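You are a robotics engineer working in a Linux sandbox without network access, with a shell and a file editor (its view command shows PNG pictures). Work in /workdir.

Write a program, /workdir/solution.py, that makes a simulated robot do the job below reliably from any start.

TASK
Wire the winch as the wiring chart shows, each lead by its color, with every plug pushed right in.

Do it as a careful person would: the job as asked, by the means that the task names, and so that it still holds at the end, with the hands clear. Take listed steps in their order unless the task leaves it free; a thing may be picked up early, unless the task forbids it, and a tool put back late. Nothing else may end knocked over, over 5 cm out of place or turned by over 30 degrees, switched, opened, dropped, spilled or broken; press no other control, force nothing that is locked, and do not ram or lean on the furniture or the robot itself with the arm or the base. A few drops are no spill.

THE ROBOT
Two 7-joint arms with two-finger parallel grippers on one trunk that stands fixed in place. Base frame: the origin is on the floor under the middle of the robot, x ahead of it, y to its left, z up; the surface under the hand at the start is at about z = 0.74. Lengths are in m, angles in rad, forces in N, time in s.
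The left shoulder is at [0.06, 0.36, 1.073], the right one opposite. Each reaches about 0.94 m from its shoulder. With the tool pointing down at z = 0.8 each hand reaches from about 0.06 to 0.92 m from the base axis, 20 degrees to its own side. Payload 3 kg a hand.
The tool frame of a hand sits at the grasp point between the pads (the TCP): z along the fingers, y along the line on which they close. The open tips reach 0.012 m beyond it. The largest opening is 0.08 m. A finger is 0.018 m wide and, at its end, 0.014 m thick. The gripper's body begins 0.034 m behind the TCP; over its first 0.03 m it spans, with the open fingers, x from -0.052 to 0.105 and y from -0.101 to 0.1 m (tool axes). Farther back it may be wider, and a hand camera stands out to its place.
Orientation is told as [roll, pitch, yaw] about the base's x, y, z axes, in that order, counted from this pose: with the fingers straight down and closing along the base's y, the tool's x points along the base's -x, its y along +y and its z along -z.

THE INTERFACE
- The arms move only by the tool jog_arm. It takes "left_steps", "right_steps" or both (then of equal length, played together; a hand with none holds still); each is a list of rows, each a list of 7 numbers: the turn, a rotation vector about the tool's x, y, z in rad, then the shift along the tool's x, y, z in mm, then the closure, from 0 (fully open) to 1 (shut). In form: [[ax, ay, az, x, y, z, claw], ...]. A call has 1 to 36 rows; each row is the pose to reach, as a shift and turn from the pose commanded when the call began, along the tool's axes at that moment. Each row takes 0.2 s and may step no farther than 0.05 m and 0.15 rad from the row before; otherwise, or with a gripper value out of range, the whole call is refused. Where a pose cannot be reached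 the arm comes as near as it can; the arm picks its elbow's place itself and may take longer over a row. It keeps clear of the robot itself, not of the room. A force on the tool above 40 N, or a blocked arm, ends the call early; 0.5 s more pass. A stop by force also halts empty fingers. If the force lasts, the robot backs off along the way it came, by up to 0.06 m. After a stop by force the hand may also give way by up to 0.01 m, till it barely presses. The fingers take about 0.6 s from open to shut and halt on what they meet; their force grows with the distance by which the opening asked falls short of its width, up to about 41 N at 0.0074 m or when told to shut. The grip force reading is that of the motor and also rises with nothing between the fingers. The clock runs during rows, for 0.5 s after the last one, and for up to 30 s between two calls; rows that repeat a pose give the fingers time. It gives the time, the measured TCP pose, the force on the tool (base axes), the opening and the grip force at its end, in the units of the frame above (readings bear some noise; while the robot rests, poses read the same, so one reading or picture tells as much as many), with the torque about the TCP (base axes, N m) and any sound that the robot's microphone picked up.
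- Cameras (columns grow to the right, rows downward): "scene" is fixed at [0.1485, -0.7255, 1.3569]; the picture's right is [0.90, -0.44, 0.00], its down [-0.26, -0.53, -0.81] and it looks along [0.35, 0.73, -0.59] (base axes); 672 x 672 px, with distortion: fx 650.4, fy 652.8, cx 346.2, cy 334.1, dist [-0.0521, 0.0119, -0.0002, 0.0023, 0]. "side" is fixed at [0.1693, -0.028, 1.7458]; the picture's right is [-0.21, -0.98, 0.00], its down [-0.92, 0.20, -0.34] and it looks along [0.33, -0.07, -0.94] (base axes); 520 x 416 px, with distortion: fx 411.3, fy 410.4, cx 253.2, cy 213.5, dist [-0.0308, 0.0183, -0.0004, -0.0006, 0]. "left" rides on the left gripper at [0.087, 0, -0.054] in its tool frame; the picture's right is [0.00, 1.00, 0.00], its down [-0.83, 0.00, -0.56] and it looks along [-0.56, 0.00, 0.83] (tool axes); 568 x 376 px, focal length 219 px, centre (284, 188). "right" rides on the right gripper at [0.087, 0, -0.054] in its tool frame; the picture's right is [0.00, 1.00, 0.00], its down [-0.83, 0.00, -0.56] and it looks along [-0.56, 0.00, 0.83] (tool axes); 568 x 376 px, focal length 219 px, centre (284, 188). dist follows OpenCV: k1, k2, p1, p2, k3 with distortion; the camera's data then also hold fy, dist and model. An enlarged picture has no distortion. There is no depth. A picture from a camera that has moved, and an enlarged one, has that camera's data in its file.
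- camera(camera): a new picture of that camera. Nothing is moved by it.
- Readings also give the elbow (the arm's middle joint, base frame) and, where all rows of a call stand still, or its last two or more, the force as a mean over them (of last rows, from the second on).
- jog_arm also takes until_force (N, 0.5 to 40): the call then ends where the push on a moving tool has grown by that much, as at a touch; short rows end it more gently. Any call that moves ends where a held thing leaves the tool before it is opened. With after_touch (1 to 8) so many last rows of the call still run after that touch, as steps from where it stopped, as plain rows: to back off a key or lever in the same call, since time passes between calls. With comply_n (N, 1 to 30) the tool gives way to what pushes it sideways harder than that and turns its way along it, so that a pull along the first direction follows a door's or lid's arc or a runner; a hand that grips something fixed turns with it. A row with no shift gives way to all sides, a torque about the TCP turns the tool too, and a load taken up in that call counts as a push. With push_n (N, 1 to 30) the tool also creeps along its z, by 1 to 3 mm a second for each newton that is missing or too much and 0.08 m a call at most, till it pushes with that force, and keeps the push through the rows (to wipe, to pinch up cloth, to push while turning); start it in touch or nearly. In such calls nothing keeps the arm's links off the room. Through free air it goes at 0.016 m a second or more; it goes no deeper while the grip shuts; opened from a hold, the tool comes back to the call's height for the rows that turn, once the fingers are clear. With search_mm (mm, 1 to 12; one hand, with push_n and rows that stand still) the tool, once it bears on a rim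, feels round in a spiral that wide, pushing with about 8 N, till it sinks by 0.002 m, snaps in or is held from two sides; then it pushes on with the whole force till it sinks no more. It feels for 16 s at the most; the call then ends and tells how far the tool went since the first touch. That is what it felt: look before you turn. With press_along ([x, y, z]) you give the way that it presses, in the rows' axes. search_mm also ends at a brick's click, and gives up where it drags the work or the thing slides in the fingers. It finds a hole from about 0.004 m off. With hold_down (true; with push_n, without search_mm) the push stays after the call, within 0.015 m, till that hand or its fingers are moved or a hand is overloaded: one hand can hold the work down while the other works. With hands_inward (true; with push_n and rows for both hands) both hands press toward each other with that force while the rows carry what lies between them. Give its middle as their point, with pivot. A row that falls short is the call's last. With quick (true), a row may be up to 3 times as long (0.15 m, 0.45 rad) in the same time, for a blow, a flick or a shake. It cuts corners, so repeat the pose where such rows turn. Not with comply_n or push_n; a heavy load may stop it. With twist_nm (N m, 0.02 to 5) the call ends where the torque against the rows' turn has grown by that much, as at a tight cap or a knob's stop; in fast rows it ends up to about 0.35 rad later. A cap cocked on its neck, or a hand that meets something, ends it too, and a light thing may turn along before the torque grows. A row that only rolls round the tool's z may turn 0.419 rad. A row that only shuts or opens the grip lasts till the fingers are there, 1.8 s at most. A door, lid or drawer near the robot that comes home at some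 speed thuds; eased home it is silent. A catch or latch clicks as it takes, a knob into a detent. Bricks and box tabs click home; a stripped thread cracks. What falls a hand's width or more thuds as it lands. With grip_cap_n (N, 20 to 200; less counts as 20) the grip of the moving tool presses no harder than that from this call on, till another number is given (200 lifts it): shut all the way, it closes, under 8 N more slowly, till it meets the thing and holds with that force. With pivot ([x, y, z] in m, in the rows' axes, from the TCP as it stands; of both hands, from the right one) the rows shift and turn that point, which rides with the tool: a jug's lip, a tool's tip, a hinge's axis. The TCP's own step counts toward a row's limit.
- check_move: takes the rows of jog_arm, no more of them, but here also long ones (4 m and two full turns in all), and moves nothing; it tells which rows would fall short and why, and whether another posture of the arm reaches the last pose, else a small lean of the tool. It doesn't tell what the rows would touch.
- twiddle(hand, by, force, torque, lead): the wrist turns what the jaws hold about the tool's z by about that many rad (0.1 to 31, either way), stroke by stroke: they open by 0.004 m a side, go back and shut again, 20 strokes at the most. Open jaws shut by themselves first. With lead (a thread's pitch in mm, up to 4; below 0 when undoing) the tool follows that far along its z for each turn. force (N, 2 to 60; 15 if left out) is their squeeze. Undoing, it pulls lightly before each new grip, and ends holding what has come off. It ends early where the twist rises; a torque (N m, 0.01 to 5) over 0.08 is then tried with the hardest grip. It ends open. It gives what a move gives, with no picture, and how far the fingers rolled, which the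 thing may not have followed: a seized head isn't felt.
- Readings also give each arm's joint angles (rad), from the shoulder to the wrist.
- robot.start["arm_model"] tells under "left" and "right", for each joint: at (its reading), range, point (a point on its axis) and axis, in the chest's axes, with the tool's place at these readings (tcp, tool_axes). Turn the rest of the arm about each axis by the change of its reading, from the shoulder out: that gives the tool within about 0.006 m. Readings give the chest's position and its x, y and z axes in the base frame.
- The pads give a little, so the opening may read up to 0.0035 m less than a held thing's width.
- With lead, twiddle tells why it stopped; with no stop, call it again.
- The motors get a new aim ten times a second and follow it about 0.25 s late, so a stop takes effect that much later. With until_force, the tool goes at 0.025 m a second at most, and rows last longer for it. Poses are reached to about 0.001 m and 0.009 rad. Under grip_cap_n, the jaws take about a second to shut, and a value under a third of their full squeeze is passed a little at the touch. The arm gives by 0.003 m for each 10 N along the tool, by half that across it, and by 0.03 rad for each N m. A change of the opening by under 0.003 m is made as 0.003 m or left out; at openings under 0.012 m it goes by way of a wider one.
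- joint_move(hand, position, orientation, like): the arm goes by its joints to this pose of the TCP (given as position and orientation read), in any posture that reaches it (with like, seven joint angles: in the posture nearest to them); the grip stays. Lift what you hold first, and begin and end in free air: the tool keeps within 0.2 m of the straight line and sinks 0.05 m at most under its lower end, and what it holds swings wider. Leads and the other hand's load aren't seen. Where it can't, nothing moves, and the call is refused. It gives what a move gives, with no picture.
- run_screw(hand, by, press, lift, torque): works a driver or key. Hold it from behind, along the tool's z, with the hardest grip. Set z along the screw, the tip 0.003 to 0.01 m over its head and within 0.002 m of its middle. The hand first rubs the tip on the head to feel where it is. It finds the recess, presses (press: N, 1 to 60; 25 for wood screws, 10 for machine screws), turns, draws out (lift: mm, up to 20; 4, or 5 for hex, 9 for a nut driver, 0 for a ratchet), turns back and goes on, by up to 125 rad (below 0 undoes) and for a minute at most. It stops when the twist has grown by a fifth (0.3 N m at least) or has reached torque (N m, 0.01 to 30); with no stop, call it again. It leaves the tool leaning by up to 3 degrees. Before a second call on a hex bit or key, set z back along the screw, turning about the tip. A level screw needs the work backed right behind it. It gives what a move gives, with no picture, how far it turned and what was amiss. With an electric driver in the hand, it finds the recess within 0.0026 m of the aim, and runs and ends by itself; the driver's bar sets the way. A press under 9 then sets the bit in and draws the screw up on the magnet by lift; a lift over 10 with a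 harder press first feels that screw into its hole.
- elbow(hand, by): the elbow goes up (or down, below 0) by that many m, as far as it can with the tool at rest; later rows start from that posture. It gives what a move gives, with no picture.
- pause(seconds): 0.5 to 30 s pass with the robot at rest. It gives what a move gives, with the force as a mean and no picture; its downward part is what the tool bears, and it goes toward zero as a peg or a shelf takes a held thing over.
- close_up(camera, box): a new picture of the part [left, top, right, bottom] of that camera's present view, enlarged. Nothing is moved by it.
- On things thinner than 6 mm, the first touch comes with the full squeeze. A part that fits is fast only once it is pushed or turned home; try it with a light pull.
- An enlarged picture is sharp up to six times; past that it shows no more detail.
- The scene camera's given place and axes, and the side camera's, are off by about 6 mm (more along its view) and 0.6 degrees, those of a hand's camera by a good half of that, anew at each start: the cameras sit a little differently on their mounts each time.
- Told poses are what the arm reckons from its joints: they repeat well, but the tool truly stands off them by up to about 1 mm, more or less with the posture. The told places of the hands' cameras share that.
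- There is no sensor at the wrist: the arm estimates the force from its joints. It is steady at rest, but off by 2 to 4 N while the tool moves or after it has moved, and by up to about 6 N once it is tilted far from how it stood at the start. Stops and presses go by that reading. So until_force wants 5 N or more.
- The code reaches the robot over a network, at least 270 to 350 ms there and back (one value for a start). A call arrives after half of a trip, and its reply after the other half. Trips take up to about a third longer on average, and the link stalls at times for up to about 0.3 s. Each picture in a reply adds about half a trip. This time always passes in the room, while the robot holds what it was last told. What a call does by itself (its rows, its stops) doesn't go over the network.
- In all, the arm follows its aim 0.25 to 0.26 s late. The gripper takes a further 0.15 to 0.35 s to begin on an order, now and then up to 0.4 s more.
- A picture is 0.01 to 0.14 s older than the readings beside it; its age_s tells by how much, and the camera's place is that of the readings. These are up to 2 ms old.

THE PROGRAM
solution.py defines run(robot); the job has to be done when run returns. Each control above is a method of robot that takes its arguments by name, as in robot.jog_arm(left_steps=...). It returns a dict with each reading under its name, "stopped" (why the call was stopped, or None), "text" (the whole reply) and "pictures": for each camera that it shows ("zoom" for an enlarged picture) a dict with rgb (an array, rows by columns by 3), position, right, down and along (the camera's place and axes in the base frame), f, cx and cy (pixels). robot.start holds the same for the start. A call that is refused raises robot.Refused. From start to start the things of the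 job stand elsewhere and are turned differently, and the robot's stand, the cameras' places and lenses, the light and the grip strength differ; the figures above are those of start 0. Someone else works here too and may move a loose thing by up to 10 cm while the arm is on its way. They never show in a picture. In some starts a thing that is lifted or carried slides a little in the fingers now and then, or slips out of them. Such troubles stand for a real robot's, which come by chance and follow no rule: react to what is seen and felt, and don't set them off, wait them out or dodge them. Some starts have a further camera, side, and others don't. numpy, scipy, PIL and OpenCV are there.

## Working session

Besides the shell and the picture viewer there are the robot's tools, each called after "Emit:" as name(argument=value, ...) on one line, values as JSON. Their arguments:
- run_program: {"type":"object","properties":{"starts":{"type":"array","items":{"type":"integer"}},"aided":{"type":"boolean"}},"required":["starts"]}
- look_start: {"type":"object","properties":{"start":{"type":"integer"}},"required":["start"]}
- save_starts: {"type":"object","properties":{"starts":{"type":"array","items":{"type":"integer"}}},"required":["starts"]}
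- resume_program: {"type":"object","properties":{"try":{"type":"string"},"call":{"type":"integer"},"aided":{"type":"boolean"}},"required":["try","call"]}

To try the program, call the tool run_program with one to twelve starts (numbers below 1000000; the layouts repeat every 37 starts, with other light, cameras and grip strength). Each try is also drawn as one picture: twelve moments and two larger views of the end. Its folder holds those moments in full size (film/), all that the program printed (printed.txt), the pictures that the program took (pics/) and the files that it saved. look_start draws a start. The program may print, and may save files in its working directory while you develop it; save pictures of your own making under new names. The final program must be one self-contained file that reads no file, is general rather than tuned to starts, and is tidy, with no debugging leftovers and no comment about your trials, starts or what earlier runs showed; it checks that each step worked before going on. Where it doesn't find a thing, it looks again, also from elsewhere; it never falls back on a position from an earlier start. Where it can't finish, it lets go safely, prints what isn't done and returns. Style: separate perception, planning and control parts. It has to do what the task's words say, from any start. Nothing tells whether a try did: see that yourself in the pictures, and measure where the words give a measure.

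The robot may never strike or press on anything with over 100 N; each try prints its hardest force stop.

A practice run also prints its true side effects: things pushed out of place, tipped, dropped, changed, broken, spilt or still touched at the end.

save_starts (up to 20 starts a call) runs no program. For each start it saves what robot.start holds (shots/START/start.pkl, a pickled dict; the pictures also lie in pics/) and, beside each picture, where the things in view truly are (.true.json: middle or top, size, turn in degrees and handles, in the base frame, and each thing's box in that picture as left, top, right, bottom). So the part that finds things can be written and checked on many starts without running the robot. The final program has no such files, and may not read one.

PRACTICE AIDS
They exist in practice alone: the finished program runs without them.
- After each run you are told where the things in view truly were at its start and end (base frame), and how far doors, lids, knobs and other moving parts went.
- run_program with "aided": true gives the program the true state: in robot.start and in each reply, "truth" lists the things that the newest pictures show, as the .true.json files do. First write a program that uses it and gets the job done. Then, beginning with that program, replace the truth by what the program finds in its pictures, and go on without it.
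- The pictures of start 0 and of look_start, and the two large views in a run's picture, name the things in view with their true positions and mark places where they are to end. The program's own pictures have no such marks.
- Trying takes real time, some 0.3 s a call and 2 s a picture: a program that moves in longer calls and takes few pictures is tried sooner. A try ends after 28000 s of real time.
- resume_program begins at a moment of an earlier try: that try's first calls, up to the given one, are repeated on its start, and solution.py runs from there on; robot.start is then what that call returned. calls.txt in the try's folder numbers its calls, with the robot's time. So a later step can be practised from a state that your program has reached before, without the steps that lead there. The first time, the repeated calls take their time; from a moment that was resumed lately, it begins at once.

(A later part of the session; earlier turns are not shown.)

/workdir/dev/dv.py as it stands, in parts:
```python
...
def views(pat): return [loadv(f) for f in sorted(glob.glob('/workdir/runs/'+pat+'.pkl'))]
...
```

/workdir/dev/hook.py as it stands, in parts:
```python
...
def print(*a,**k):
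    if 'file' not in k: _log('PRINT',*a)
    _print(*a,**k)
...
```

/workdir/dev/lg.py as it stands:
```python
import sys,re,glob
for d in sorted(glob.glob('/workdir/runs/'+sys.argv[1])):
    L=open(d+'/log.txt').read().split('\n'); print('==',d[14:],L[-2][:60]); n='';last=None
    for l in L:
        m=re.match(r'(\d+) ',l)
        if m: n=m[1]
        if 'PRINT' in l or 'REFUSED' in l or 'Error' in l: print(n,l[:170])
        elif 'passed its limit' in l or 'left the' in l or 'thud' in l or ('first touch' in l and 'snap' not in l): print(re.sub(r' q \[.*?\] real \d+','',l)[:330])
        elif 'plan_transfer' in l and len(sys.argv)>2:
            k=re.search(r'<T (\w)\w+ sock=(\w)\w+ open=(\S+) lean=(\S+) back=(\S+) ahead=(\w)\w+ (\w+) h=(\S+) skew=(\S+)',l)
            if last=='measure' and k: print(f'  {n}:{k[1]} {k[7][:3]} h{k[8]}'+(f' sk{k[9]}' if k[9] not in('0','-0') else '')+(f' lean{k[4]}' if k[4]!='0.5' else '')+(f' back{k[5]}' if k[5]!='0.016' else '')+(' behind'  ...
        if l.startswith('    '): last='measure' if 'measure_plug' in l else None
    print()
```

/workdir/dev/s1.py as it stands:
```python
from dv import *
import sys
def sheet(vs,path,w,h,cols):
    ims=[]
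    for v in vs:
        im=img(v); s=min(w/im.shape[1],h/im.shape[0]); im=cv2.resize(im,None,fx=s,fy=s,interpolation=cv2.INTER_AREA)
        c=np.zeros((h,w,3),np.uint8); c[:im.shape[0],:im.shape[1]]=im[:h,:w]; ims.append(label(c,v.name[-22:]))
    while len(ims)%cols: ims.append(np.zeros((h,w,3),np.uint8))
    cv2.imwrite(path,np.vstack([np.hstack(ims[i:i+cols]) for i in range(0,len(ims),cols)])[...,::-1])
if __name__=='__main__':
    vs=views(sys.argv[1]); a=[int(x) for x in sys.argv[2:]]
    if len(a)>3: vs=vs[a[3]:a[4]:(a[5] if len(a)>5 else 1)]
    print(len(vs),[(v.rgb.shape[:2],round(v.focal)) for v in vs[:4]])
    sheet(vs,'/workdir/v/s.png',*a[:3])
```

Emit:
run_program(starts=[40,71,58,59,70,72], aided=true)

```text
start 40: the program ran to its end; ended at 570 s after 318 calls; force stops 0; side effects: none; picture: runs/012_start40/film.png
truly, at the start (base frame, m): green winch lead middle [0.588, 0.142, 0.743]; green bullet plug middle [0.697, 0.194, 0.747], turned -80.0 degrees; green bullet plug middle [0.708, 0.131, 0.747], turned -80.0 degrees; red winch lead middle [0.587, -0.207, 0.744]; red bullet plug middle [0.68, -0.132, 0.747], turned -67.0 degrees; red bullet plug middle [0.705, -0.19, 0.747], turned -67.0 degrees; black winch lead middle [0.532, -0.017, 0.744]; black bullet plug middle [0.615, 0.069, 0.747], turned -60.0 degrees; black bullet plug middle [0.647, 0.013, 0.747], turned -60.0 degrees; yellow winch lead middle [0.538, 0.383, 0.745]; yellow bullet plug middle [0.636, 0.46, 0.747], turned -63.0 degrees; yellow bullet plug middle [0.642, 0.416, 0.748], turned -54.0 degrees; blue winch lead middle [0.564, 0.314, 0.746]; blue bullet plug middle [0.674, 0.341, 0.747], turned -94.0 degrees; blue bullet plug middle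 [0.683, 0.286, 0.747], turned -90.0 degrees
truly, at the end (base frame, m): green winch lead middle [0.697, 0.374, 0.764]; green bullet plug middle [0.784, 0.495, 0.782], turned -90.0 degrees; green bullet plug middle [0.784, 0.24, 0.782], turned -90.0 degrees; red winch lead middle [0.695, 0.278, 0.763]; red bullet plug middle [0.784, 0.15, 0.782], turned -91.0 degrees; red bullet plug middle [0.784, 0.393, 0.782], turned -90.0 degrees; black winch lead middle [0.705, 0.289, 0.771]; black bullet plug middle [0.784, 0.195, 0.782], turned -91.0 degrees; black bullet plug middle [0.784, 0.337, 0.782], turned -90.0 degrees; yellow winch lead middle [0.684, 0.019, 0.77]; yellow bullet plug middle [0.784, 0.06, 0.782], turned 91.0 degrees; yellow bullet plug middle [0.784, -0.039, 0.782], turned 89.0 degrees; blue winch lead middle [0.686, 0.013, 0.77]; blue bullet plug middle [0.784, -0.091, 0.782], turned -90.0 degrees; blue bullet plug middle [0.784, 0.105, 0.782], turned -90.0 degrees
Trying again: the left hand fell short: stopped in row 2 (left hand): the held thing left the tool; the commanded pose is now the measured one.
The yellow plug did not go in; taking it anew.
All plugs are home.

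start 71: the program ran to its end; ended at 572 s after 302 calls; force stops 0; side effects: none; picture: runs/012_start71/film.png
truly, at the start (base frame, m): green winch lead middle [0.59, -0.035, 0.743]; green bullet plug middle [0.709, -0.05, 0.747], turned -113.0 degrees; green bullet plug middle [0.684, -0.109, 0.747], turned -113.0 degrees; red winch lead middle [0.576, -0.336, 0.744]; red bullet plug middle [0.695, -0.326, 0.747], turned -101.0 degrees; red bullet plug middle [0.683, -0.389, 0.747], turned -101.0 degrees; black winch lead middle [0.616, -0.17, 0.744]; black bullet plug middle [0.736, -0.16, 0.747], turned -101.0 degrees; black bullet plug middle [0.723, -0.223, 0.747], turned -101.0 degrees; yellow winch lead middle [0.515, 0.29, 0.744]; yellow bullet plug middle [0.627, 0.249, 0.747], turned -126.0 degrees; yellow bullet plug middle [0.59, 0.197, 0.747], turned -126.0 degrees; blue winch lead middle [0.586, 0.078, 0.744]; blue bullet plug middle [0.702, 0.105, 0.747], turned -92.0 degrees; blue bullet plug middle [0.7, 0.041, 0.747], turned -92.0 degrees
truly, at the end (base frame, m): green winch lead middle [0.695, 0.171, 0.765]; green bullet plug middle [0.784, 0.295, 0.782], turned -90.0 degrees; green bullet plug middle [0.784, 0.04, 0.782], turned -90.0 degrees; red winch lead middle [0.695, 0.078, 0.763]; red bullet plug middle [0.784, -0.05, 0.782], turned -91.0 degrees; red bullet plug middle [0.784, 0.193, 0.782], turned -90.0 degrees; black winch lead middle [0.704, 0.087, 0.771]; black bullet plug middle [0.784, -0.005, 0.782], turned -91.0 degrees; black bullet plug middle [0.784, 0.137, 0.782], turned -89.0 degrees; yellow winch lead middle [0.672, -0.187, 0.763]; yellow bullet plug middle [0.784, -0.14, 0.782],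 turned -90.0 degrees; yellow bullet plug middle [0.784, -0.239, 0.782], turned -90.0 degrees; blue winch lead middle [0.688, -0.185, 0.772]; blue bullet plug middle [0.784, -0.291, 0.782], turned -91.0 degrees; blue bullet plug middle [0.784, -0.095, 0.782], turned -90.0 degrees
All plugs are home.

start 58: the program ran to its end; ended at 571 s after 299 calls; force stops 0; side effects: none; picture: runs/012_start58/film.png
truly, at the start (base frame, m): green winch lead middle [0.526, 0.138, 0.743]; green bullet plug middle [0.642, 0.107, 0.747], turned -121.0 degrees; green bullet plug middle [0.609, 0.052, 0.747], turned -121.0 degrees; red winch lead middle [0.474, -0.173, 0.746]; red bullet plug middle [0.578, -0.23, 0.748], turned -133.0 degrees; red bullet plug middle [0.543, -0.27, 0.747], turned -130.0 degrees; black winch lead middle [0.513, -0.127, 0.744]; black bullet plug middle [0.584, -0.031, 0.747], turned -53.0 degrees; black bullet plug middle [0.623, -0.081, 0.747], turned -52.0 degrees; yellow winch lead middle [0.447, 0.226, 0.743]; yellow bullet plug middle [0.559, 0.267, 0.747], turned -85.0 degrees; yellow bullet plug middle [0.564, 0.203, 0.747], turned -85.0 degrees; blue winch lead middle [0.567, 0.219, 0.751]; blue bullet plug middle [0.683, 0.242, 0.747], turned -96.0 degrees; blue bullet plug middle [0.677, 0.178, 0.747], turned -96.0 degrees
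truly, at the end (base frame, m): green winch lead middle [0.646, 0.272, 0.765]; green bullet plug middle [0.734, 0.395, 0.782], turned -90.0 degrees; green bullet plug middle [0.734, 0.14, 0.782], turned -90.0 degrees; red winch lead middle [0.645, 0.178, 0.763]; red bullet plug middle [0.734, 0.05, 0.782], turned -91.0 degrees; red bullet plug middle [0.734, 0.293, 0.782], turned -90.0 degrees; black winch lead middle [0.653, 0.187, 0.772]; black bullet plug middle [0.734, 0.095, 0.782], turned -91.0 degrees; black bullet plug middle [0.734, 0.237, 0.782], turned -90.0 degrees; yellow winch lead middle [0.622, -0.088, 0.762]; yellow bullet plug middle [0.734, -0.04, 0.782], turned -90.0 degrees; yellow bullet plug middle [0.734, -0.139, 0.782], turned -90.0 degrees; blue winch lead middle [0.637, -0.085, 0.772]; blue bullet plug middle [0.734, -0.191, 0.782], turned -90.0 degrees; blue bullet plug middle [0.734, 0.005, 0.782], turned -90.0 degrees
All plugs are home.

start 59: the program ran to its end; ended at 654 s after 329 calls; force stops 0; side effects: none; picture: runs/012_start59/film.png
truly, at the start (base frame, m): green winch lead middle [0.578, -0.05, 0.745]; green bullet plug middle [0.659, 0.04, 0.747], turned -56.0 degrees; green bullet plug middle [0.687, -0.009, 0.748], turned -55.0 degrees; red winch lead middle [0.588, -0.274, 0.744]; red bullet plug middle [0.697, -0.223, 0.747], turned -80.0 degrees; red bullet plug middle [0.707, -0.286, 0.747], turned -80.0 degrees; black winch lead middle [0.614, -0.102, 0.745]; black bullet plug middle [0.732, -0.081, 0.747], turned -94.0 degrees; black bullet plug middle [0.726, -0.142, 0.747], turned -94.0 degrees; yellow winch lead middle [0.588, 0.241, 0.744]; yellow bullet plug middle [0.698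, 0.289, 0.747], turned -81.0 degrees; yellow bullet plug middle [0.707, 0.226, 0.747], turned -82.0 degrees; blue winch lead middle [0.53, 0.123, 0.745]; blue bullet plug middle [0.642, 0.135, 0.748], turned 105.0 degrees; blue bullet plug middle [0.631, 0.09, 0.751], turned 63.0 degrees
truly, at the end (base frame, m): green winch lead middle [0.696, 0.217, 0.762]; green bullet plug middle [0.784, 0.345, 0.782], turned -90.0 degrees; green bullet plug middle [0.784, 0.09, 0.782], turned -90.0 degrees; red winch lead middle [0.694, 0.124, 0.768]; red bullet plug middle [0.784, 0.0, 0.782], turned -91.0 degrees; red bullet plug middle [0.784, 0.243, 0.782], turned -90.0 degrees; black winch lead middle [0.675, 0.115, 0.762]; black bullet plug middle [0.784, 0.187, 0.782], turned -90.0 degrees; black bullet plug middle [0.784, 0.045, 0.782], turned -90.0 degrees; yellow winch lead middle [0.672, -0.138, 0.763]; yellow bullet plug middle [0.784, -0.09, 0.782], turned -90.0 degrees; yellow bullet plug middle [0.784, -0.189, 0.782], turned -90.0 degrees; blue winch lead middle [0.686, -0.136, 0.775]; blue bullet plug middle [0.784, -0.045, 0.782], turned 90.0 degrees; blue bullet plug middle [0.784, -0.241, 0.782], turned 89.0 degrees
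The green plug did not go in; taking it anew.
All plugs are home.

start 70: the program ran to its end; ended at 574 s after 299 calls; force stops 2, the hardest at 40 N; side effects: none; picture: runs/012_start70/film.png
truly, at the start (base frame, m): green winch lead middle [0.533, -0.028, 0.744]; green bullet plug middle [0.63, 0.044, 0.747], turned -69.0 degrees; green bullet plug middle [0.651, -0.016, 0.748], turned -69.0 degrees; red winch lead middle [0.536, -0.194, 0.744]; red bullet plug middle [0.655, -0.188, 0.747], turned -102.0 degrees; red bullet plug middle [0.642, -0.25, 0.747], turned -102.0 degrees; black winch lead middle [0.579, -0.082, 0.745]; black bullet plug middle [0.698, -0.077, 0.747], turned -103.0 degrees; black bullet plug middle [0.684, -0.139, 0.747], turned -104.0 degrees; yellow winch lead middle [0.539, 0.346, 0.746]; yellow bullet plug middle [0.635, 0.4, 0.75], turned 128.0 degrees; yellow bullet plug middle [0.65, 0.344, 0.747], turned 81.0 degrees; blue winch lead middle [0.565, 0.248, 0.744]; blue bullet plug middle [0.681, 0.221, 0.747], turned -118.0 degrees; blue bullet plug middle [0.651, 0.165, 0.747], turned -119.0 degrees
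truly, at the end (base frame, m): green winch lead middle [0.645, 0.268, 0.763]; green bullet plug middle [0.734, 0.395, 0.782], turned -89.0 degrees; green bullet plug middle [0.734, 0.14, 0.782], turned -90.0 degrees; red winch lead middle [0.644, 0.174, 0.769]; red bullet plug middle [0.734, 0.05, 0.782], turned -91.0 degrees; red bullet plug middle [0.734, 0.293, 0.782], turned -90.0 degrees; black winch lead middle [0.625, 0.165, 0.762]; black bullet plug middle [0.734, 0.237, 0.782], turned -90.0 degrees; black bullet plug middle [0.734, 0.095, 0.782], turned -90.0 degrees; yellow winch lead middle [0.633, -0.085, 0.771]; yellow bullet plug middle [0.734, -0.04, 0.782], turned 90.0 degrees; yellow bullet plug middle [0.734, -0.139, 0.782], turned 89.0 degrees; blue winch lead middle [0.635, -0.091, 0.77]; blue bullet plug middle [0.734, -0.191, 0.782], turned -90.0 degrees; blue bullet plug middle [0.734, 0.005, 0.782], turned -90.0 degrees
All plugs are home.

start 72: the program ran to its end; ended at 963 s after 514 calls; force stops 3, the hardest at 42 N; side effects: none; picture: runs/012_start72/film.png
truly, at the start (base frame, m): green winch lead middle [0.488, 0.039, 0.743]; green bullet plug middle [0.603, 0.005, 0.747], turned -122.0 degrees; green bullet plug middle [0.569, -0.049, 0.747], turned -122.0 degrees; red winch lead middle [0.399, -0.23, 0.745]; red bullet plug middle [0.514, -0.24, 0.747], turned 92.0 degrees; red bullet plug middle [0.479, -0.298, 0.75], turned 41.0 degrees; black winch lead middle [0.456, -0.155, 0.744]; black bullet plug middle [0.567, -0.11, 0.747], turned -83.0 degrees; black bullet plug middle [0.574, -0.173, 0.747], turned -83.0 degrees; yellow winch lead middle [0.439, 0.29, 0.744]; yellow bullet plug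 middle [0.553, 0.324, 0.747], turned -89.0 degrees; yellow bullet plug middle [0.555, 0.26, 0.747], turned -89.0 degrees; blue winch lead middle [0.505, 0.187, 0.744]; blue bullet plug middle [0.622, 0.214, 0.747], turned -92.0 degrees; blue bullet plug middle [0.619, 0.151, 0.747], turned -92.0 degrees
truly, at the end (base frame, m): green winch lead middle [0.594, 0.219, 0.765]; green bullet plug middle [0.684, 0.345, 0.782], turned -90.0 degrees; green bullet plug middle [0.684, 0.09, 0.782], turned -90.0 degrees; red winch lead middle [0.494, -0.045, 0.768]; red bullet plug middle [0.684, 0.0, 0.782], turned 90.0 degrees; red bullet plug middle [0.345, -0.041, 0.667], turned -135.0 degrees; black winch lead middle [0.595, 0.135, 0.77]; black bullet plug middle [0.684, 0.045, 0.782], turned -91.0 degrees; black bullet plug middle [0.684, 0.187, 0.782], turned -89.0 degrees; yellow winch lead middle [0.572, -0.138, 0.763]; yellow bullet plug middle [0.684, -0.09, 0.782], turned -90.0 degrees; yellow bullet plug middle [0.684, -0.189, 0.782], turned -91.0 degrees; blue winch lead middle [0.589, -0.134, 0.772]; blue bullet plug middle [0.684, -0.241, 0.782], turned -91.0 degrees; blue bullet plug middle [0.684, -0.045, 0.782], turned -90.0 degrees
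Trying again: the black plug is not where it was.
Trying again: the right hand fell short: stopped in row 4 (right hand): the force on the tool passed its limit at 40 N (the readings are from after the stop); the commanded pose is now the measured one.
Trying again: the right hand fell short: out of reach.
Trying again: the right hand fell short: stopped in row 4 (right hand): the force on the tool passed its limit at 41 N (the readings are from after the stop); the commanded pose is now the measured one.
Trying again: the right hand fell short: out of reach.
Trying again: the right hand fell short: stopped in row 5 (right hand): the force on the tool passed its limit at 42 N (the readings are from after the stop); the commanded pose is now the measured one.
Trying again: the right hand fell short: out of reach.
Trying again: a call was refused: it found no way there; nothing moved.
Trying again: a call was refused: it found no way there; nothing moved.
Trying again: a call was refused: it found no way there; nothing moved.
Trying again: a call was refused: it found no way there; nothing moved.
Trying again: a call was refused: it found no way there; nothing moved.
Trying again: a call was refused: it found no way there; nothing moved.
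Trying again: a call was refused: it found no way there; nothing moved.
Not done: red in socket 2 from the left.
```

```bash
cd /workdir/dev; python lg.py '012*' v | cut -c1-900 | head -50
```

```text
== 012_start40 real total 902
  28:l yel h27 relay;  44:l blu h-52 sk14 relay;48 jog2 l t 85.4 [0.6083, 0.5558, 0.8148] [0.0, 0.501, 2.484] w 0.0 F [-1.7, -0.8, -0.3] ['stopped in row 2 (left hand): the held thing left the tool; the commanded pose is now the ']
48 PRINT Trying again: the left hand fell short: stopped in row 2 (left hand): the held thing left the tool; the commanded pose is now the measured one.
  54:l blu h-49 sk14 relay;  69:l gre h10;  86:l gre h-78 sk29;  102:l bla h30;  118:l bla h-66;  136:l red h23;  154:l red h-67;  171:l blu h-21 relay;  194:l yel h75 sk43 back0.004 relay;  212:l yel h2;  231:r yel h-63 sk29 lean0.8741298217893313 back0.021;238 PRINT The yellow plug did not go in; taking it anew.
  246:r yel h-57 sk29 lean0.6747891702399649 back0.021;  262:r blu h-2;  279:r blu h-76;318 PRINT All plugs are home.

== 012_start58 real total 859
  27:l blu h-6 lean0.65 relay;  44:l yel h33 back0.065 relay;  61:l gre h-30;  79:l gre h-74 sk14;  95:l bla h37;  111:l bla h-57;  131:r red h-44;  150:l red h-81;  167:l blu h-7 relay;  188:r blu h-37 relay;  203:l yel h-21;  228:r yel h-63;  244:r blu h43;  261:r blu h-77;299 PRINT All plugs are home.

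== 012_start59 real total 987
  27:l yel h9 relay;  44:l blu h15 back0.004 relay;  61:l gre h34;  78:l gre h-54 back0.05 relay;  92:l gre h-4 sk-43 lean0.4852995171389387 back0.021;100 PRINT The green plug did not go in; taking it anew.
105 jm l t 210.5 [0.6182, 0.093, 0.9704] [-0.004, 0.499, -3.14] w 0.0285 F [-2.6, -0.6, 1.2] ['heard: thud']
  108:l gre h-42 lean0.6384611301360064;  125:l bla h-89 sk14;  142:l bla h16;  162:r red h9;  180:l red h-67;  197:l blu h-28 relay;  217:r blu h-9 relay;  232:l yel h-7;  256:r yel h-73;  273:r blu h52;  290:r blu h-85;329 PRINT All plugs are home.

== 012_start70 real total 888
  28:l yel h38 lean0.5510778224368386 relay;  45:l blu h-28 back0.021 relay;  62:l gre h21;  79:l gre h-50 back0.021;81 jog9 l t 156.0 [0.608, 0.1639, 0.7548] [0.004, 0.499, 2.267] w 0.0306 F [-0.7, -1.5, 0.9] ['stops so far: 1, the hardest at 40 N', 'stopped in row 9 (left hand): the force on the tool passed its limit at 40 N (the readings']
  95:l bla h-68;  111:l bla h31 lean0.6289132403194406;  131:r red h-12;  149:l red h-65;151 jog9 l t 292.3 [0.5915, -0.0876, 0.7548] [0.002, 0.501, 2.009] w 0.0308 F [-1.0, -2.6, 2.9] ['stops so far: 2, the hardest at 40 N', 'stopped in row 9 (left hand): the force on the tool passed its limit at 40 N (the readings']
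  166:l blu h-3 back0.05 relay;  188:r blu h-2 relay;  203:l yel h2;  228:r yel h-82 sk14 lean0.6514763034148112 back0.012;  244:r blu h32;  261:r blu h-70;299 PRINT All plugs are home.

== 012_start71 real total 855
  27:l yel h-36 relay;  44:l blu h-2 relay;  61:l gre h-23;  79:l gre h-75;  99:r bla h-11 lean0.65;  117:l bla h-63;  135:r red h-11;  154:l red h-69;  171:l blu h-8 lean0.5209693768137571 relay;  191:r blu h-21 relay;  207:l yel h-8 lean0.8;  231:r yel h-68;  247:r blu h40;  264:r blu h-75;302 PRINT All plugs are home.

== 012_start72 real total 1331
  28:l yel h2 relay;  45:l blu h-3 relay;  62:l gre h-32;  80:l gre h-75;  100:r bla h7;116 PRINT Trying again: the black plug is not where it was.
  122:r bla h-63;  140:r red h2;  158:r red h-14 lean0.8 back0.021;159 jog4 r t 291.3 [0.6345, 0.0258, 0.7956] [-0.028, 0.822, 2.873] w 0.0305 F [-3.5, -2.8, 8.0] ['stops so far: 1, the hardest at 40 N', 'stopped in row 4 (right hand): the force on the tool passed its limit at 40 N (the reading']
159 PRINT Trying again: the right hand fell short: stopped in row 4 (right hand): the force on the tool passed its limit at 40 N (the readings are from after the stop); the c
  165:r red h-17 sk14 lean0.8;166 PRINT Trying again: the right hand fell short: out of reach.
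  174:r red h-17 lean0.8 back0.021;175 jog4 r t 317.0 [0.635, 0.0289, 0.7946] [-0.035, 0.822, 2.812] w 0.0223 F [-5.1, -2.7, 6.9] ['stops so far: 2, the hardest at 41 N', 'stopped in row 4 (right hand): the force on the tool passed its limit at 41 N (the reading']
175 PRINT Trying again: the right hand fell short: stopped in row 4 (right hand): the force on the tool passed its limit at 41 N (the readings are from after the stop); the c
  181:r red h-14 lean0.8 back0.021;182 PRINT Trying again: the right hand fell short: out of reach.
  188:r red h-19 sk14 lean0.8;189 jog5 r t 340.5 [0.6398, 0.031, 0.7952] [-0.019, 0.824, 3.047] w 0.0268 F [-3.1, -0.1, 8.6] ['stops so far: 3, the hardest at 42 N', 'stopped in row 5 (right hand): the force on the tool passed its limit at 42 N (the reading']
189 PRINT Trying again: the right hand fell short: stopped in row 5 (right hand): the force on the tool passed its limit at 42 N (the readings are from after the stop); the c
  197:r red h-19 lean0.8 back0.021;198 PRINT Trying again: the right hand fell short: out of reach.
  204:r red h-19 back0.065 relay;213 jm r t 385.1 [0.4494, -0.6003, 1.0494] [-0.002, 0.501, 2.84] w 0.0278 F [-0.2, 0.8, 0.3] ['heard: thud', 'stops so far: 3, the hardest at 42 N']
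  217:l blu h-24 relay;  237:r blu h7 relay;  253:l yel h-9;  277:r yel h-77;  294:r blu h42;  311:r blu h-75;361 361 REFUSED a call was refused: it found no way there; nothing moved
361 PRINT Trying again: a call was refused: it found no way there; nothing moved.
386 386 REFUSED a call was refused: it found no way there; nothing moved
386 PRINT Trying again: a call was refused: it found no way there; nothing moved.
410 410 REFUSED a call was refused: it found no way there; nothing moved
410 PRINT Trying again: a call was refused: it found no way there; nothing moved.
434 434 REFUSED a call was refused: it found no way there; nothing moved
434 PRINT Trying again: a call was refused: it found no way there; nothing moved.
459 459 REFUSED a call was refused: it found no way there; nothing moved
459 PRINT Trying again: a call was refused: it found no way there; nothing moved.
483 483 REFUSED a call was refused: it found no way there; nothing moved
483 PRINT Trying again: a call was refused: it found no way there; nothing moved.
507 507 REFUSED a call was refused: it found no way there; nothing moved
507 PRINT Trying again: a call was refused: it found no way there; nothing moved.
514 PRINT Not done: red in socket 2 from the left.
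```

```bash
cd /workdir/dev; ls ../runs/012_start72 | grep -E "^v(1|2[0-3])" | tr '\n' ' '; python - <<'E'
from s1 import *
vs=[v for v in views('012_start72/v???_*') if 112<int(v.name.split('/v')[1][:3])<215 and 'inspect' not in v.name]
print(len(vs)); sheet(vs[:20],'/workdir/v/s.png',400,265,4)
E
```

```text
v100_take.pkl v107_insert.pkl v112_inspect.pkl v114_find.pkl v116_take.pkl v120_find.pkl v122_take.pkl v130_insert.pkl v135_inspect.pkl v138_find.pkl v140_take.pkl v147_insert.pkl v152_inspect.pkl v154_find.pkl v156_find.pkl v158_take.pkl v163_find.pkl v165_take.pkl v170_find.pkl v172_find.pkl v174_take.pkl v179_find.pkl v181_take.pkl v186_find.pkl v188_take.pkl v193_find.pkl v195_find.pkl v197_take.pkl v202_find.pkl v204_take.pkl v215_find.pkl v217_take.pkl v233_find.pkl v237_take.pkl 25
```

View /workdir/v/s.png

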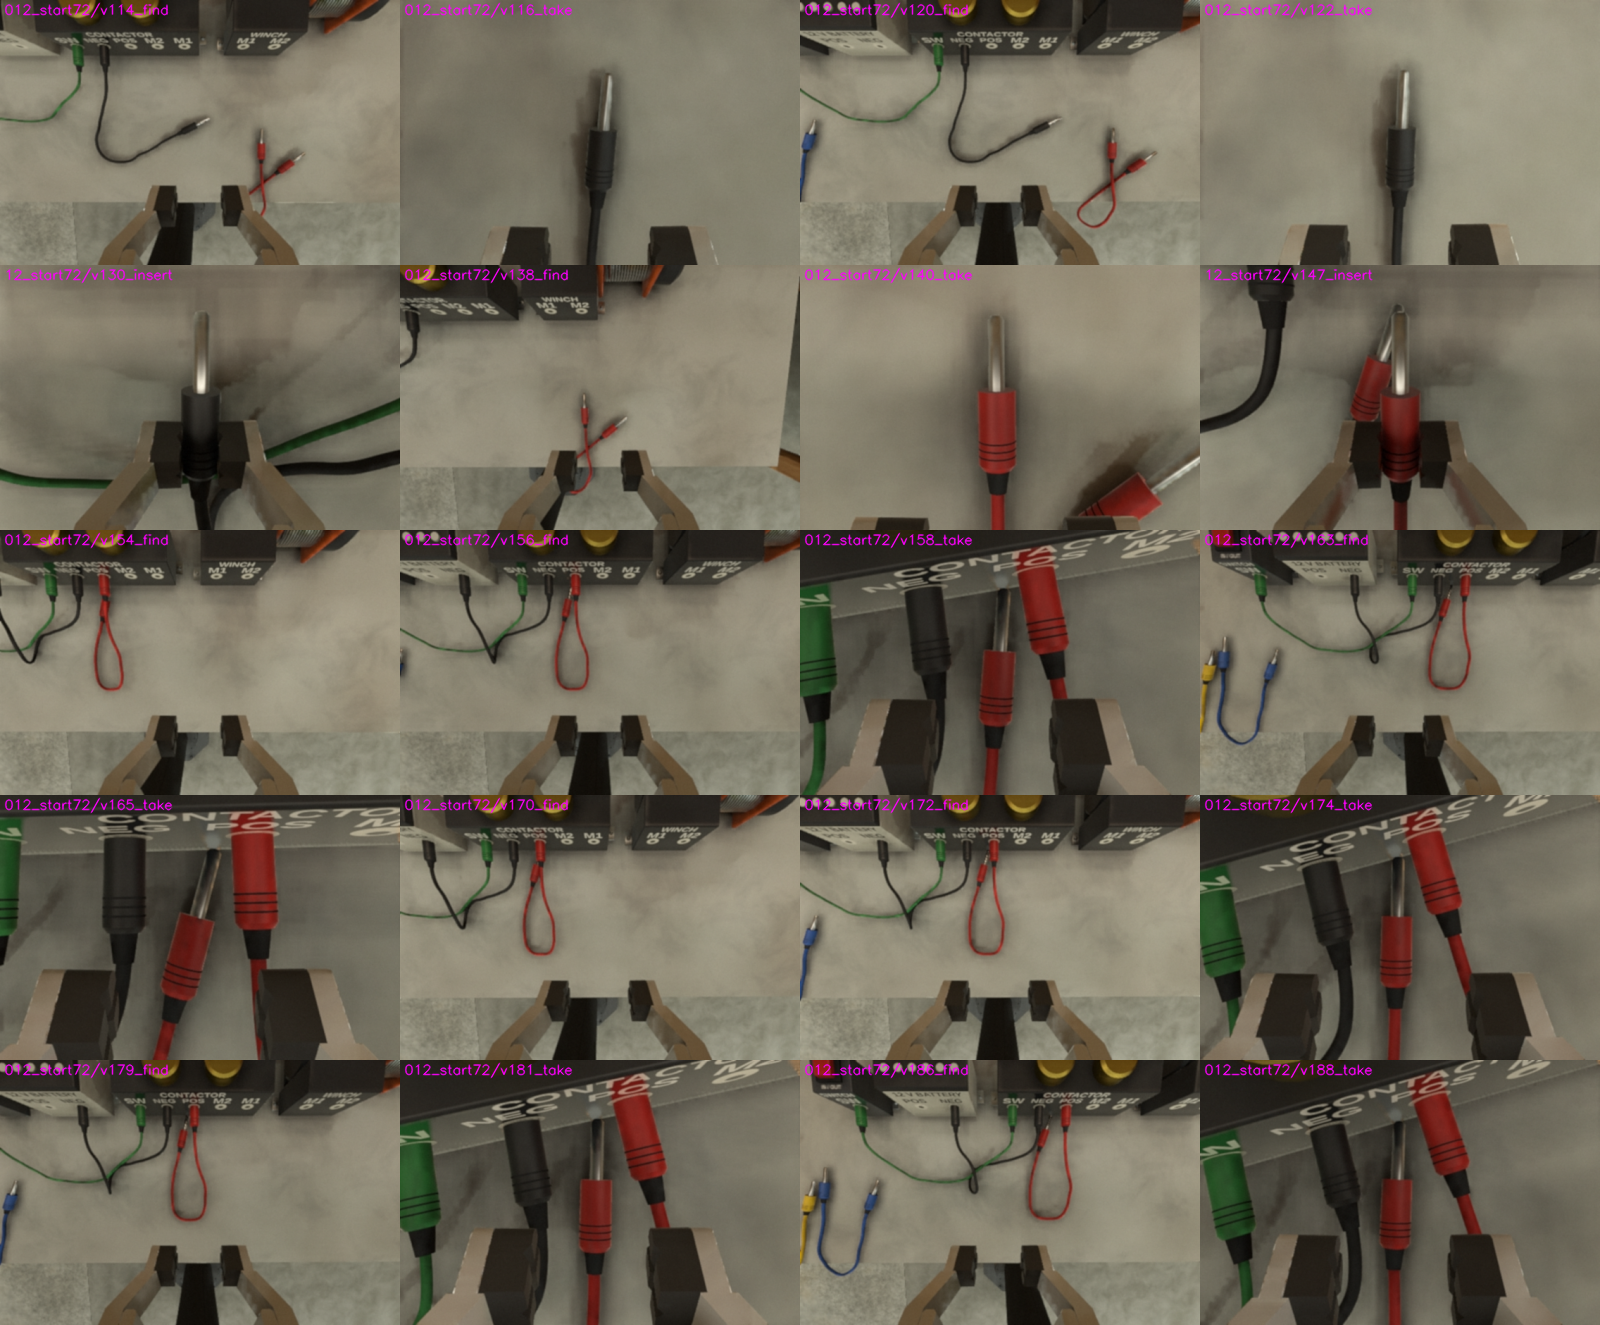

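```bash
cd /workdir/dev; cat > cut.sh <<'E'
# cut.sh run from to
awk -v a=$2 -v b=$3 '/^[0-9]+ /{n=$1} n>=a && n<=b' /workdir/runs/$1/log.txt | grep -v " look " | sed -E "s/ q \[[^]]*\] real [0-9]+//; s/.stops so far[^N]*N.,? ?//; s/np.float64//g" | cut -c1-${4:-220}
E
sh cut.sh 012_start72 164 168; echo; sh cut.sh 012_start72 203 213; sh cut.sh 012_start72 359 361; echo; sh cut.sh 012_start72 114 116; echo; sh cut.sh 012_start59 78 108; echo;  sh cut.sh 012_start40 229 238; sh cut.sh 012_start70 80 82; sh cut.sh 012_start70 150 152
```

```text
164 jm r t 299.1 [0.6398, 0.0252, 0.8451] [0.0, 0.796, 3.117] w 0.0308 F [-1.6, 1.2, 1.4] []
    measure_plug 0.9s <red [0.6549, 0.0219, 0.7475] h=-17.0 p=0.0 s=0.78>  TRUE [([0.684, 0.0, 0.782], 180.0, 91), ([0.655, 0.022, 0.747], 163.0, 90)]
    plan_transfer 0.4s <T right sock=True open=0.038 lean=0.8 back=0.016 ahead=True red h=-17 skew=14 way=[[0.54, 0.24, 0.82], [0.6, 0.24, 0.79]]> 
166 jog4 r t 302.4 [0.6393, 0.0264, 0.7914] [-0.009, 0.815, 3.094] w 0.0376 F [-7.2, -6.3, 39.7] []
PRINT Trying again: the right hand fell short: out of reach.
167 jog2 r t 303.6 [0.6393, 0.0264, 0.7914] [-0.009, 0.815, 3.094] w 0.0374 F [-7.2, -6.2, 39.5] []
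168 jog2 r t 304.9 [0.6394, 0.0259, 0.847] [-0.002, 0.799, 3.095] w 0.0378 F [-3.9, 1.1, 0.9] []

203 jm r t 364.1 [0.5939, 0.0446, 0.8446] [-0.002, 0.499, 2.836] w 0.0284 F [-4.0, -0.1, 0.4] []
    measure_plug 0.9s <red [0.6556, 0.0243, 0.7475] h=-19.0 p=0.0 s=0.73>  TRUE [([0.684, 0.0, 0.782], 180.0, 91), ([0.656, 0.025, 0.747], 161.0, 90)]
    plan_transfer 0.3s <T right sock=False open=0.023 lean=0.5 back=0.065 ahead=True red h=-19 skew=0 way=[[0.49, -0.13, 0.82]]> 
205 jog4 r t 367.4 [0.5943, 0.0455, 0.775] [-0.004, 0.501, 2.809] w 0.0234 F [-2.6, -0.8, 2.3] []
206 jog9 r t 370.1 [0.594, 0.0459, 0.7552] [-0.002, 0.499, 2.81] w 0.0234 F [-1.3, -0.4, 3.8] ['stopped in row 9 (right hand): the force on the tool changed by as much as was asked; the ']
207 jog1 r t 371.5 [0.594, 0.0459, 0.7552] [-0.004, 0.499, 2.81] w 0.0048 F [-1.2, -0.6, 4.1] []
208 jog2 r t 372.8 [0.5944, 0.0456, 0.8152] [-0.004, 0.499, 2.81] w 0.0048 F [-3.2, 0.0, 1.1] []
209 jm r t 375.0 [0.4938, -0.1303, 0.8223] [0.0, 0.496, 3.138] w 0.0048 F [0.0, 0.9, 1.0] []
210 jog12 r t 378.4 [0.4938, -0.1298, 0.7565] [0.0, 0.496, 3.138] w 0.0048 F [-3.6, 0.9, 1.9] []
211 jog2 r t 380.1 [0.4937, -0.1299, 0.7567] [0.0, 0.496, 3.138] w 0.0278 F [-3.7, 0.9, 1.8] []
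212 jog3 r t 381.5 [0.4937, -0.1302, 0.8478] [0.0, 0.496, 3.138] w 0.0278 F [-2.7, 1.7, 2.0] []
213 jm r t 385.1 [0.4494, -0.6003, 1.0494] [-0.002, 0.501, 2.84] w 0.0278 F [-0.2, 0.8, 0.3] ['heard: thud', ]
    scan_table 0.8s [] 
360 jm r t 654.7 [0.4499, -0.5999, 1.0502] [-0.002, 0.499, 2.845] w 0.0281 F [-2.1, 0.9, 1.1] []
361 REFUSED a call was refused: it found no way there; nothing moved
PRINT Trying again: a call was refused: it found no way there; nothing moved.

    scan_table 0.6s [<red [0.5124, -0.2396, 0.7475] h=4.2 p=0.0 s=1.00>, <red [0.4775, -0.2993, 0.7475] h=-52.0 p=0.0 s=0.96>, <black [0.5546, -0.1028, 0.7475] h=-58.3 p=0.0 s=0.83>] 
    plan_transfer 0.0s <T right sock=True open=0.031 lean=0.5 back=0.016 ahead=True black h=-58 skew=0 way=[[0.54, 0.19, 0.82], [0.6, 0.19, 0.79]]> 
115 jm r t 213.9 [0.5454, -0.0889, 0.8446] [0.0, 0.501, 2.126] w 0.0278 F [-1.9, -1.9, 1.0] 
    measure_plug 0.9s None  TRUE [([0.684, 0.045, 0.782], 0.0, 90), ([0.554, -0.104, 0.747], -63.0, 90)]
PRINT Trying again: the black plug is not where it was.

    measure_plug 1.0s <green [0.6828, 0.0998, 0.7475] h=-53.8 p=0.0 s=0.63>  TRUE [([0.784, 0.345, 0.782], 0.0, 90), ([0.682, 0.1, 0.747], -59.0, 88)]
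    plan_transfer 1.1s <T left sock=False open=0.031 lean=0.5 back=0.05 ahead=True green h=-54 skew=0 way=[[0.61, 0.21, 0.82]]> 
79 jog6 l t 156.5 [0.6534, 0.1406, 0.7751] [0.0, 0.499, 2.204] w 0.0308 F [-0.5, -0.4, 1.3] 
80 jog9 l t 159.4 [0.654, 0.1411, 0.7552] [0.0, 0.499, 2.206] w 0.0308 F [-1.4, -0.3, 1.7] ['stopped in row 9 (left hand): the force on the tool changed by as much as was asked; the c']
81 jog1 l t 161.6 [0.6531, 0.1401, 0.7552] [0.0, 0.499, 2.204] w 0.0047 F [-0.7, 0.6, 0.8] 
82 jog2 l t 162.9 [0.6525, 0.1409, 0.8148] [0.0, 0.497, 2.205] w 0.0047 F [-2.0, 1.6, -0.9] 
83 jm l t 165.8 [0.6079, 0.2143, 0.8222] [-0.002, 0.497, 3.142] w 0.0047 F [-0.6, -0.8, 0.9] 
84 jog12 l t 169.3 [0.608, 0.2142, 0.7568] [-0.001, 0.499, 3.14] w 0.0047 F [-1.0, -1.8, 1.2] 
85 jog2 l t 171.0 [0.608, 0.2143, 0.7569] [-0.002, 0.497, 3.14] w 0.0277 F [-0.8, -1.8, 0.9] 
86 jog3 l t 172.5 [0.6076, 0.2141, 0.848] [-0.002, 0.497, 3.142] w 0.0277 F [0.6, 1.0, 0.0] 
87 jm l t 174.3 [0.6173, 0.304, 0.9699] [0.003, 0.501, -3.138] w 0.0277 F [-0.8, -0.9, 1.4] 
    scan_table 0.8s [<yellow [0.6394, 0.4981, 0.7475] h=-17.5 p=0.0 s=1.00>, <yellow [0.6561, 0.5814, 0.7475] h=-6.5 p=0.0 s=1.00>, <blue [0.6437, 0.4218, 0.7475] h=-15.6 p=0.0 s=1.00>, <blue [0.6523, 0.4578, 0.7475] h=-
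89 jm l t 177.8 [0.6184, 0.0944, 0.9701] [0.0, 0.501, -3.137] w 0.0277 F [-2.8, -0.7, 1.4] 
    scan_table 0.8s [<red [0.6976, -0.2237, 0.7475] h=9.4 p=0.0 s=1.00>, <green [0.6692, 0.2194, 0.7475] h=-4.4 p=0.0 s=0.94>, <black [0.6185, 0.0648, 0.7475] h=-44.9 p=0.0 s=0.78>, <blue [0.6415, 0.4213, 0.7475] h=-20.4
    plan_transfer 1.2s <T left sock=False open=0.031 lean=0.5 back=0.05 ahead=True green h=-4 skew=0 way=[[0.61, 0.21, 0.82]]> 
91 jm l t 182.7 [0.6196, 0.2227, 0.8449] [-0.004, 0.501, 3.063] w 0.0277 F [-2.7, -1.7, 1.0] 
    measure_plug 1.0s <green [0.6697, 0.2171, 0.7534] h=-3.9 p=0.8 s=0.68>  TRUE [([0.784, 0.345, 0.782], 0.0, 90), ([0.669, 0.217, 0.751], -5.0, 88)]
    plan_transfer 0.4s <T left sock=True open=0.059 lean=0.4852995171389387 back=0.021 ahead=True green h=-4 skew=-43 way=[[0.64, 0.09, 0.82], [0.7, 0.09, 0.79]]> 
93 jm l t 188.0 [0.6501, 0.2204, 0.8508] [0.002, 0.497, 2.325] w 0.0277 F [-1.4, 0.1, -0.5] 
94 jog3 l t 189.5 [0.6499, 0.2213, 0.7806] [0.002, 0.498, 2.327] w 0.0585 F [-1.2, 0.5, 1.7] 
95 jog9 l t 192.2 [0.6497, 0.221, 0.7564] [0.002, 0.497, 2.325] w 0.0585 F [-1.1, -0.5, 0.2] 
96 jog1 l t 193.9 [0.6497, 0.2211, 0.7565] [0.002, 0.497, 2.325] w 0.0133 F [-1.0, -0.6, 0.1] 
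97 jog2 l t 195.2 [0.6498, 0.2212, 0.8151] [0.002, 0.495, 2.325] w 0.0133 F [-0.9, 0.9, -1.6] 
98 jm l t 198.1 [0.6373, 0.0896, 0.8178] [0.003, 0.482, 3.142] w 0.0133 F [-2.1, 0.3, -0.7] 
99 jm l t 199.6 [0.6959, 0.0897, 0.7867] [0.002, 0.484, -3.138] w 0.0133 F [0.0, -0.7, 0.1] 
    measure_held 0.3s <green [0.7239, 0.0908, 0.7911] h=2.9 p=8.7 s=0.75>  TRUE [([0.784, 0.345, 0.782], 0.0, 90), ([0.724, 0.091, 0.79], 9.0, 99)]
PRINT The green plug did not go in; taking it anew.
101 jm l t 202.3 [0.6373, 0.2134, 0.8187] [0.002, 0.482, -3.136] w 0.0133 F [-0.8, 0.7, 0.9] 
102 jog11 l t 205.6 [0.6371, 0.2128, 0.7575] [0.002, 0.483, -3.138] w 0.0133 F [-1.6, -1.0, 0.5] 
103 jog2 l t 207.3 [0.6372, 0.213, 0.7573] [0.002, 0.483, -3.138] w 0.0285 F [-1.5, -1.4, 0.6] 
104 jog3 l t 208.8 [0.6369, 0.2129, 0.8482] [0.002, 0.483, -3.138] w 0.0285 F [-2.2, 0.0, 0.3] 
105 jm l t 210.5 [0.6182, 0.093, 0.9704] [-0.004, 0.499, -3.14] w 0.0285 F [-2.6, -0.6, 1.2] ['heard: thud']
    scan_table 0.7s [<red [0.6974, -0.2235, 0.7475] h=9.9 p=0.0 s=1.00>, <green [0.6659, 0.0878, 0.7475] h=-41.6 p=0.0 s=1.00>, <black [0.6969, 0.1318, 0.7475] h=-93.1 p=0.0 s=1.00>, <blue [0.6413, 0.421, 0.7475] h=-21.0
    plan_transfer 0.0s <T left sock=True open=0.023 lean=0.5 back=0.016 ahead=True green h=-42 skew=0 way=[[0.64, 0.09, 0.82], [0.7, 0.09, 0.79]]> 
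107 jm l t 214.1 [0.6538, 0.0985, 0.845] [0.0, 0.501, 2.414] w 0.0285 F [-1.3, 0.8, -1.5] 
    measure_plug 0.9s <green [0.666, 0.0877, 0.7475] h=-42.2 p=-7.9 s=0.63>  TRUE [([0.784, 0.345, 0.782], 0.0, 90), ([0.666, 0.088, 0.748], -46.0, 84)]
    plan_transfer 0.0s <T left sock=True open=0.023 lean=0.6384611301360064 back=0.016 ahead=True green h=-42 skew=0 way=[[0.64, 0.09, 0.82], [0.7, 0.09, 0.79]]> 

229 jm r t 421.1 [0.5895, -0.3007, 0.9471] [0.005, 0.574, 2.776] w 0.0801 F [1.4, -1.4, 0.6] 
230 jm r t 424.1 [0.7283, -0.0019, 0.8455] [0.003, 0.65, 2.705] w 0.0801 F [2.9, -0.7, 0.6] 
    measure_plug 0.9s <yellow [0.7349, -0.0182, 0.7548] h=-62.9 p=-12.8 s=0.65>  TRUE [([0.784, 0.06, 0.782], 180.0, 90), ([0.734, -0.017, 0.752], 107.0, 74)]
    plan_transfer 0.3s <T right sock=True open=0.046 lean=0.8741298217893313 back=0.021 ahead=True yellow h=-63 skew=29 way=[[0.64, -0.04, 0.82], [0.7, -0.04, 0.78]]> 
232 jog5 r t 427.5 [0.7243, -0.0011, 0.786] [0.0, 0.647, 2.541] w 0.0461 F [2.9, -2.7, 1.5] 
233 jog9 r t 430.1 [0.7243, -0.0013, 0.7626] [-0.002, 0.646, 2.539] w 0.0461 F [2.0, -1.1, 0.9] 
234 jog1 r t 431.7 [0.7242, -0.0013, 0.7631] [0.004, 0.646, 2.543] w 0.0134 F [1.5, -1.3, 1.0] 
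235 jog4 r t 433.2 [0.6809, -0.0017, 0.8156] [0.004, 0.651, 2.543] w 0.0134 F [1.8, -1.2, -0.7] 
236 jm r t 435.0 [0.6397, -0.0394, 0.8184] [-0.002, 0.873, -3.14] w 0.0134 F [3.2, -2.3, -0.1] 
237 jm r t 436.4 [0.699, -0.0391, 0.7845] [-0.002, 0.873, -3.14] w 0.0134 F [2.7, -1.2, 0.4] 
    measure_held 0.3s <yellow [0.7282, -0.0402, 0.7804] h=-4.1 p=5.1 s=0.75>  TRUE [([0.784, 0.06, 0.782], 180.0, 91), ([0.728, -0.04, 0.778], 179.0, 93)]
PRINT The yellow plug did not go in; taking it anew.
80 jog4 l t 153.4 [0.6073, 0.1643, 0.7746] [0.004, 0.499, 2.267] w 0.0306 F [0.1, -1.9, 1.4] 
81 jog9 l t 156.0 [0.608, 0.1639, 0.7548] [0.004, 0.499, 2.267] w 0.0306 F [-0.7, -1.5, 0.9] ['stopped in row 9 (left hand): the force on the tool passed its limit at 40 N (the readings']
82 jog1 l t 157.5 [0.608, 0.164, 0.7553] [0.004, 0.499, 2.267] w 0.0131 F [-0.3, -1.3, 2.1] []
150 jog4 l t 289.7 [0.5914, -0.0882, 0.7748] [0.003, 0.501, 2.009] w 0.0308 F [-1.7, -2.7, 1.6] []
151 jog9 l t 292.3 [0.5915, -0.0876, 0.7548] [0.002, 0.501, 2.009] w 0.0308 F [-1.0, -2.6, 2.9] ['stopped in row 9 (left hand): the force on the tool passed its limit at 40 N (the readings']
152 jog1 l t 293.7 [0.5915, -0.0877, 0.7548] [0.002, 0.501, 2.009] w 0.0129 F [-1.2, -2.5, 2.7] []
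```

```bash
cd /workdir/dev; python - <<'E'
from s1 import *
def pick(run,ns): return [v for v in views(run+'/v???_*') if int(v.name.split('/v')[1][:3]) in ns]
vs=pick('012_start72',(204,215,339,341))+pick('012_start59',range(76,122))+pick('012_start40',list(range(42,55))+list(range(190,256)))
vs=[v for v in vs if 'inspect' not in v.name]
print(len(vs)); sheet(vs[:28],'/workdir/v/s.png',400,265,4)
E
```

```text
26
```

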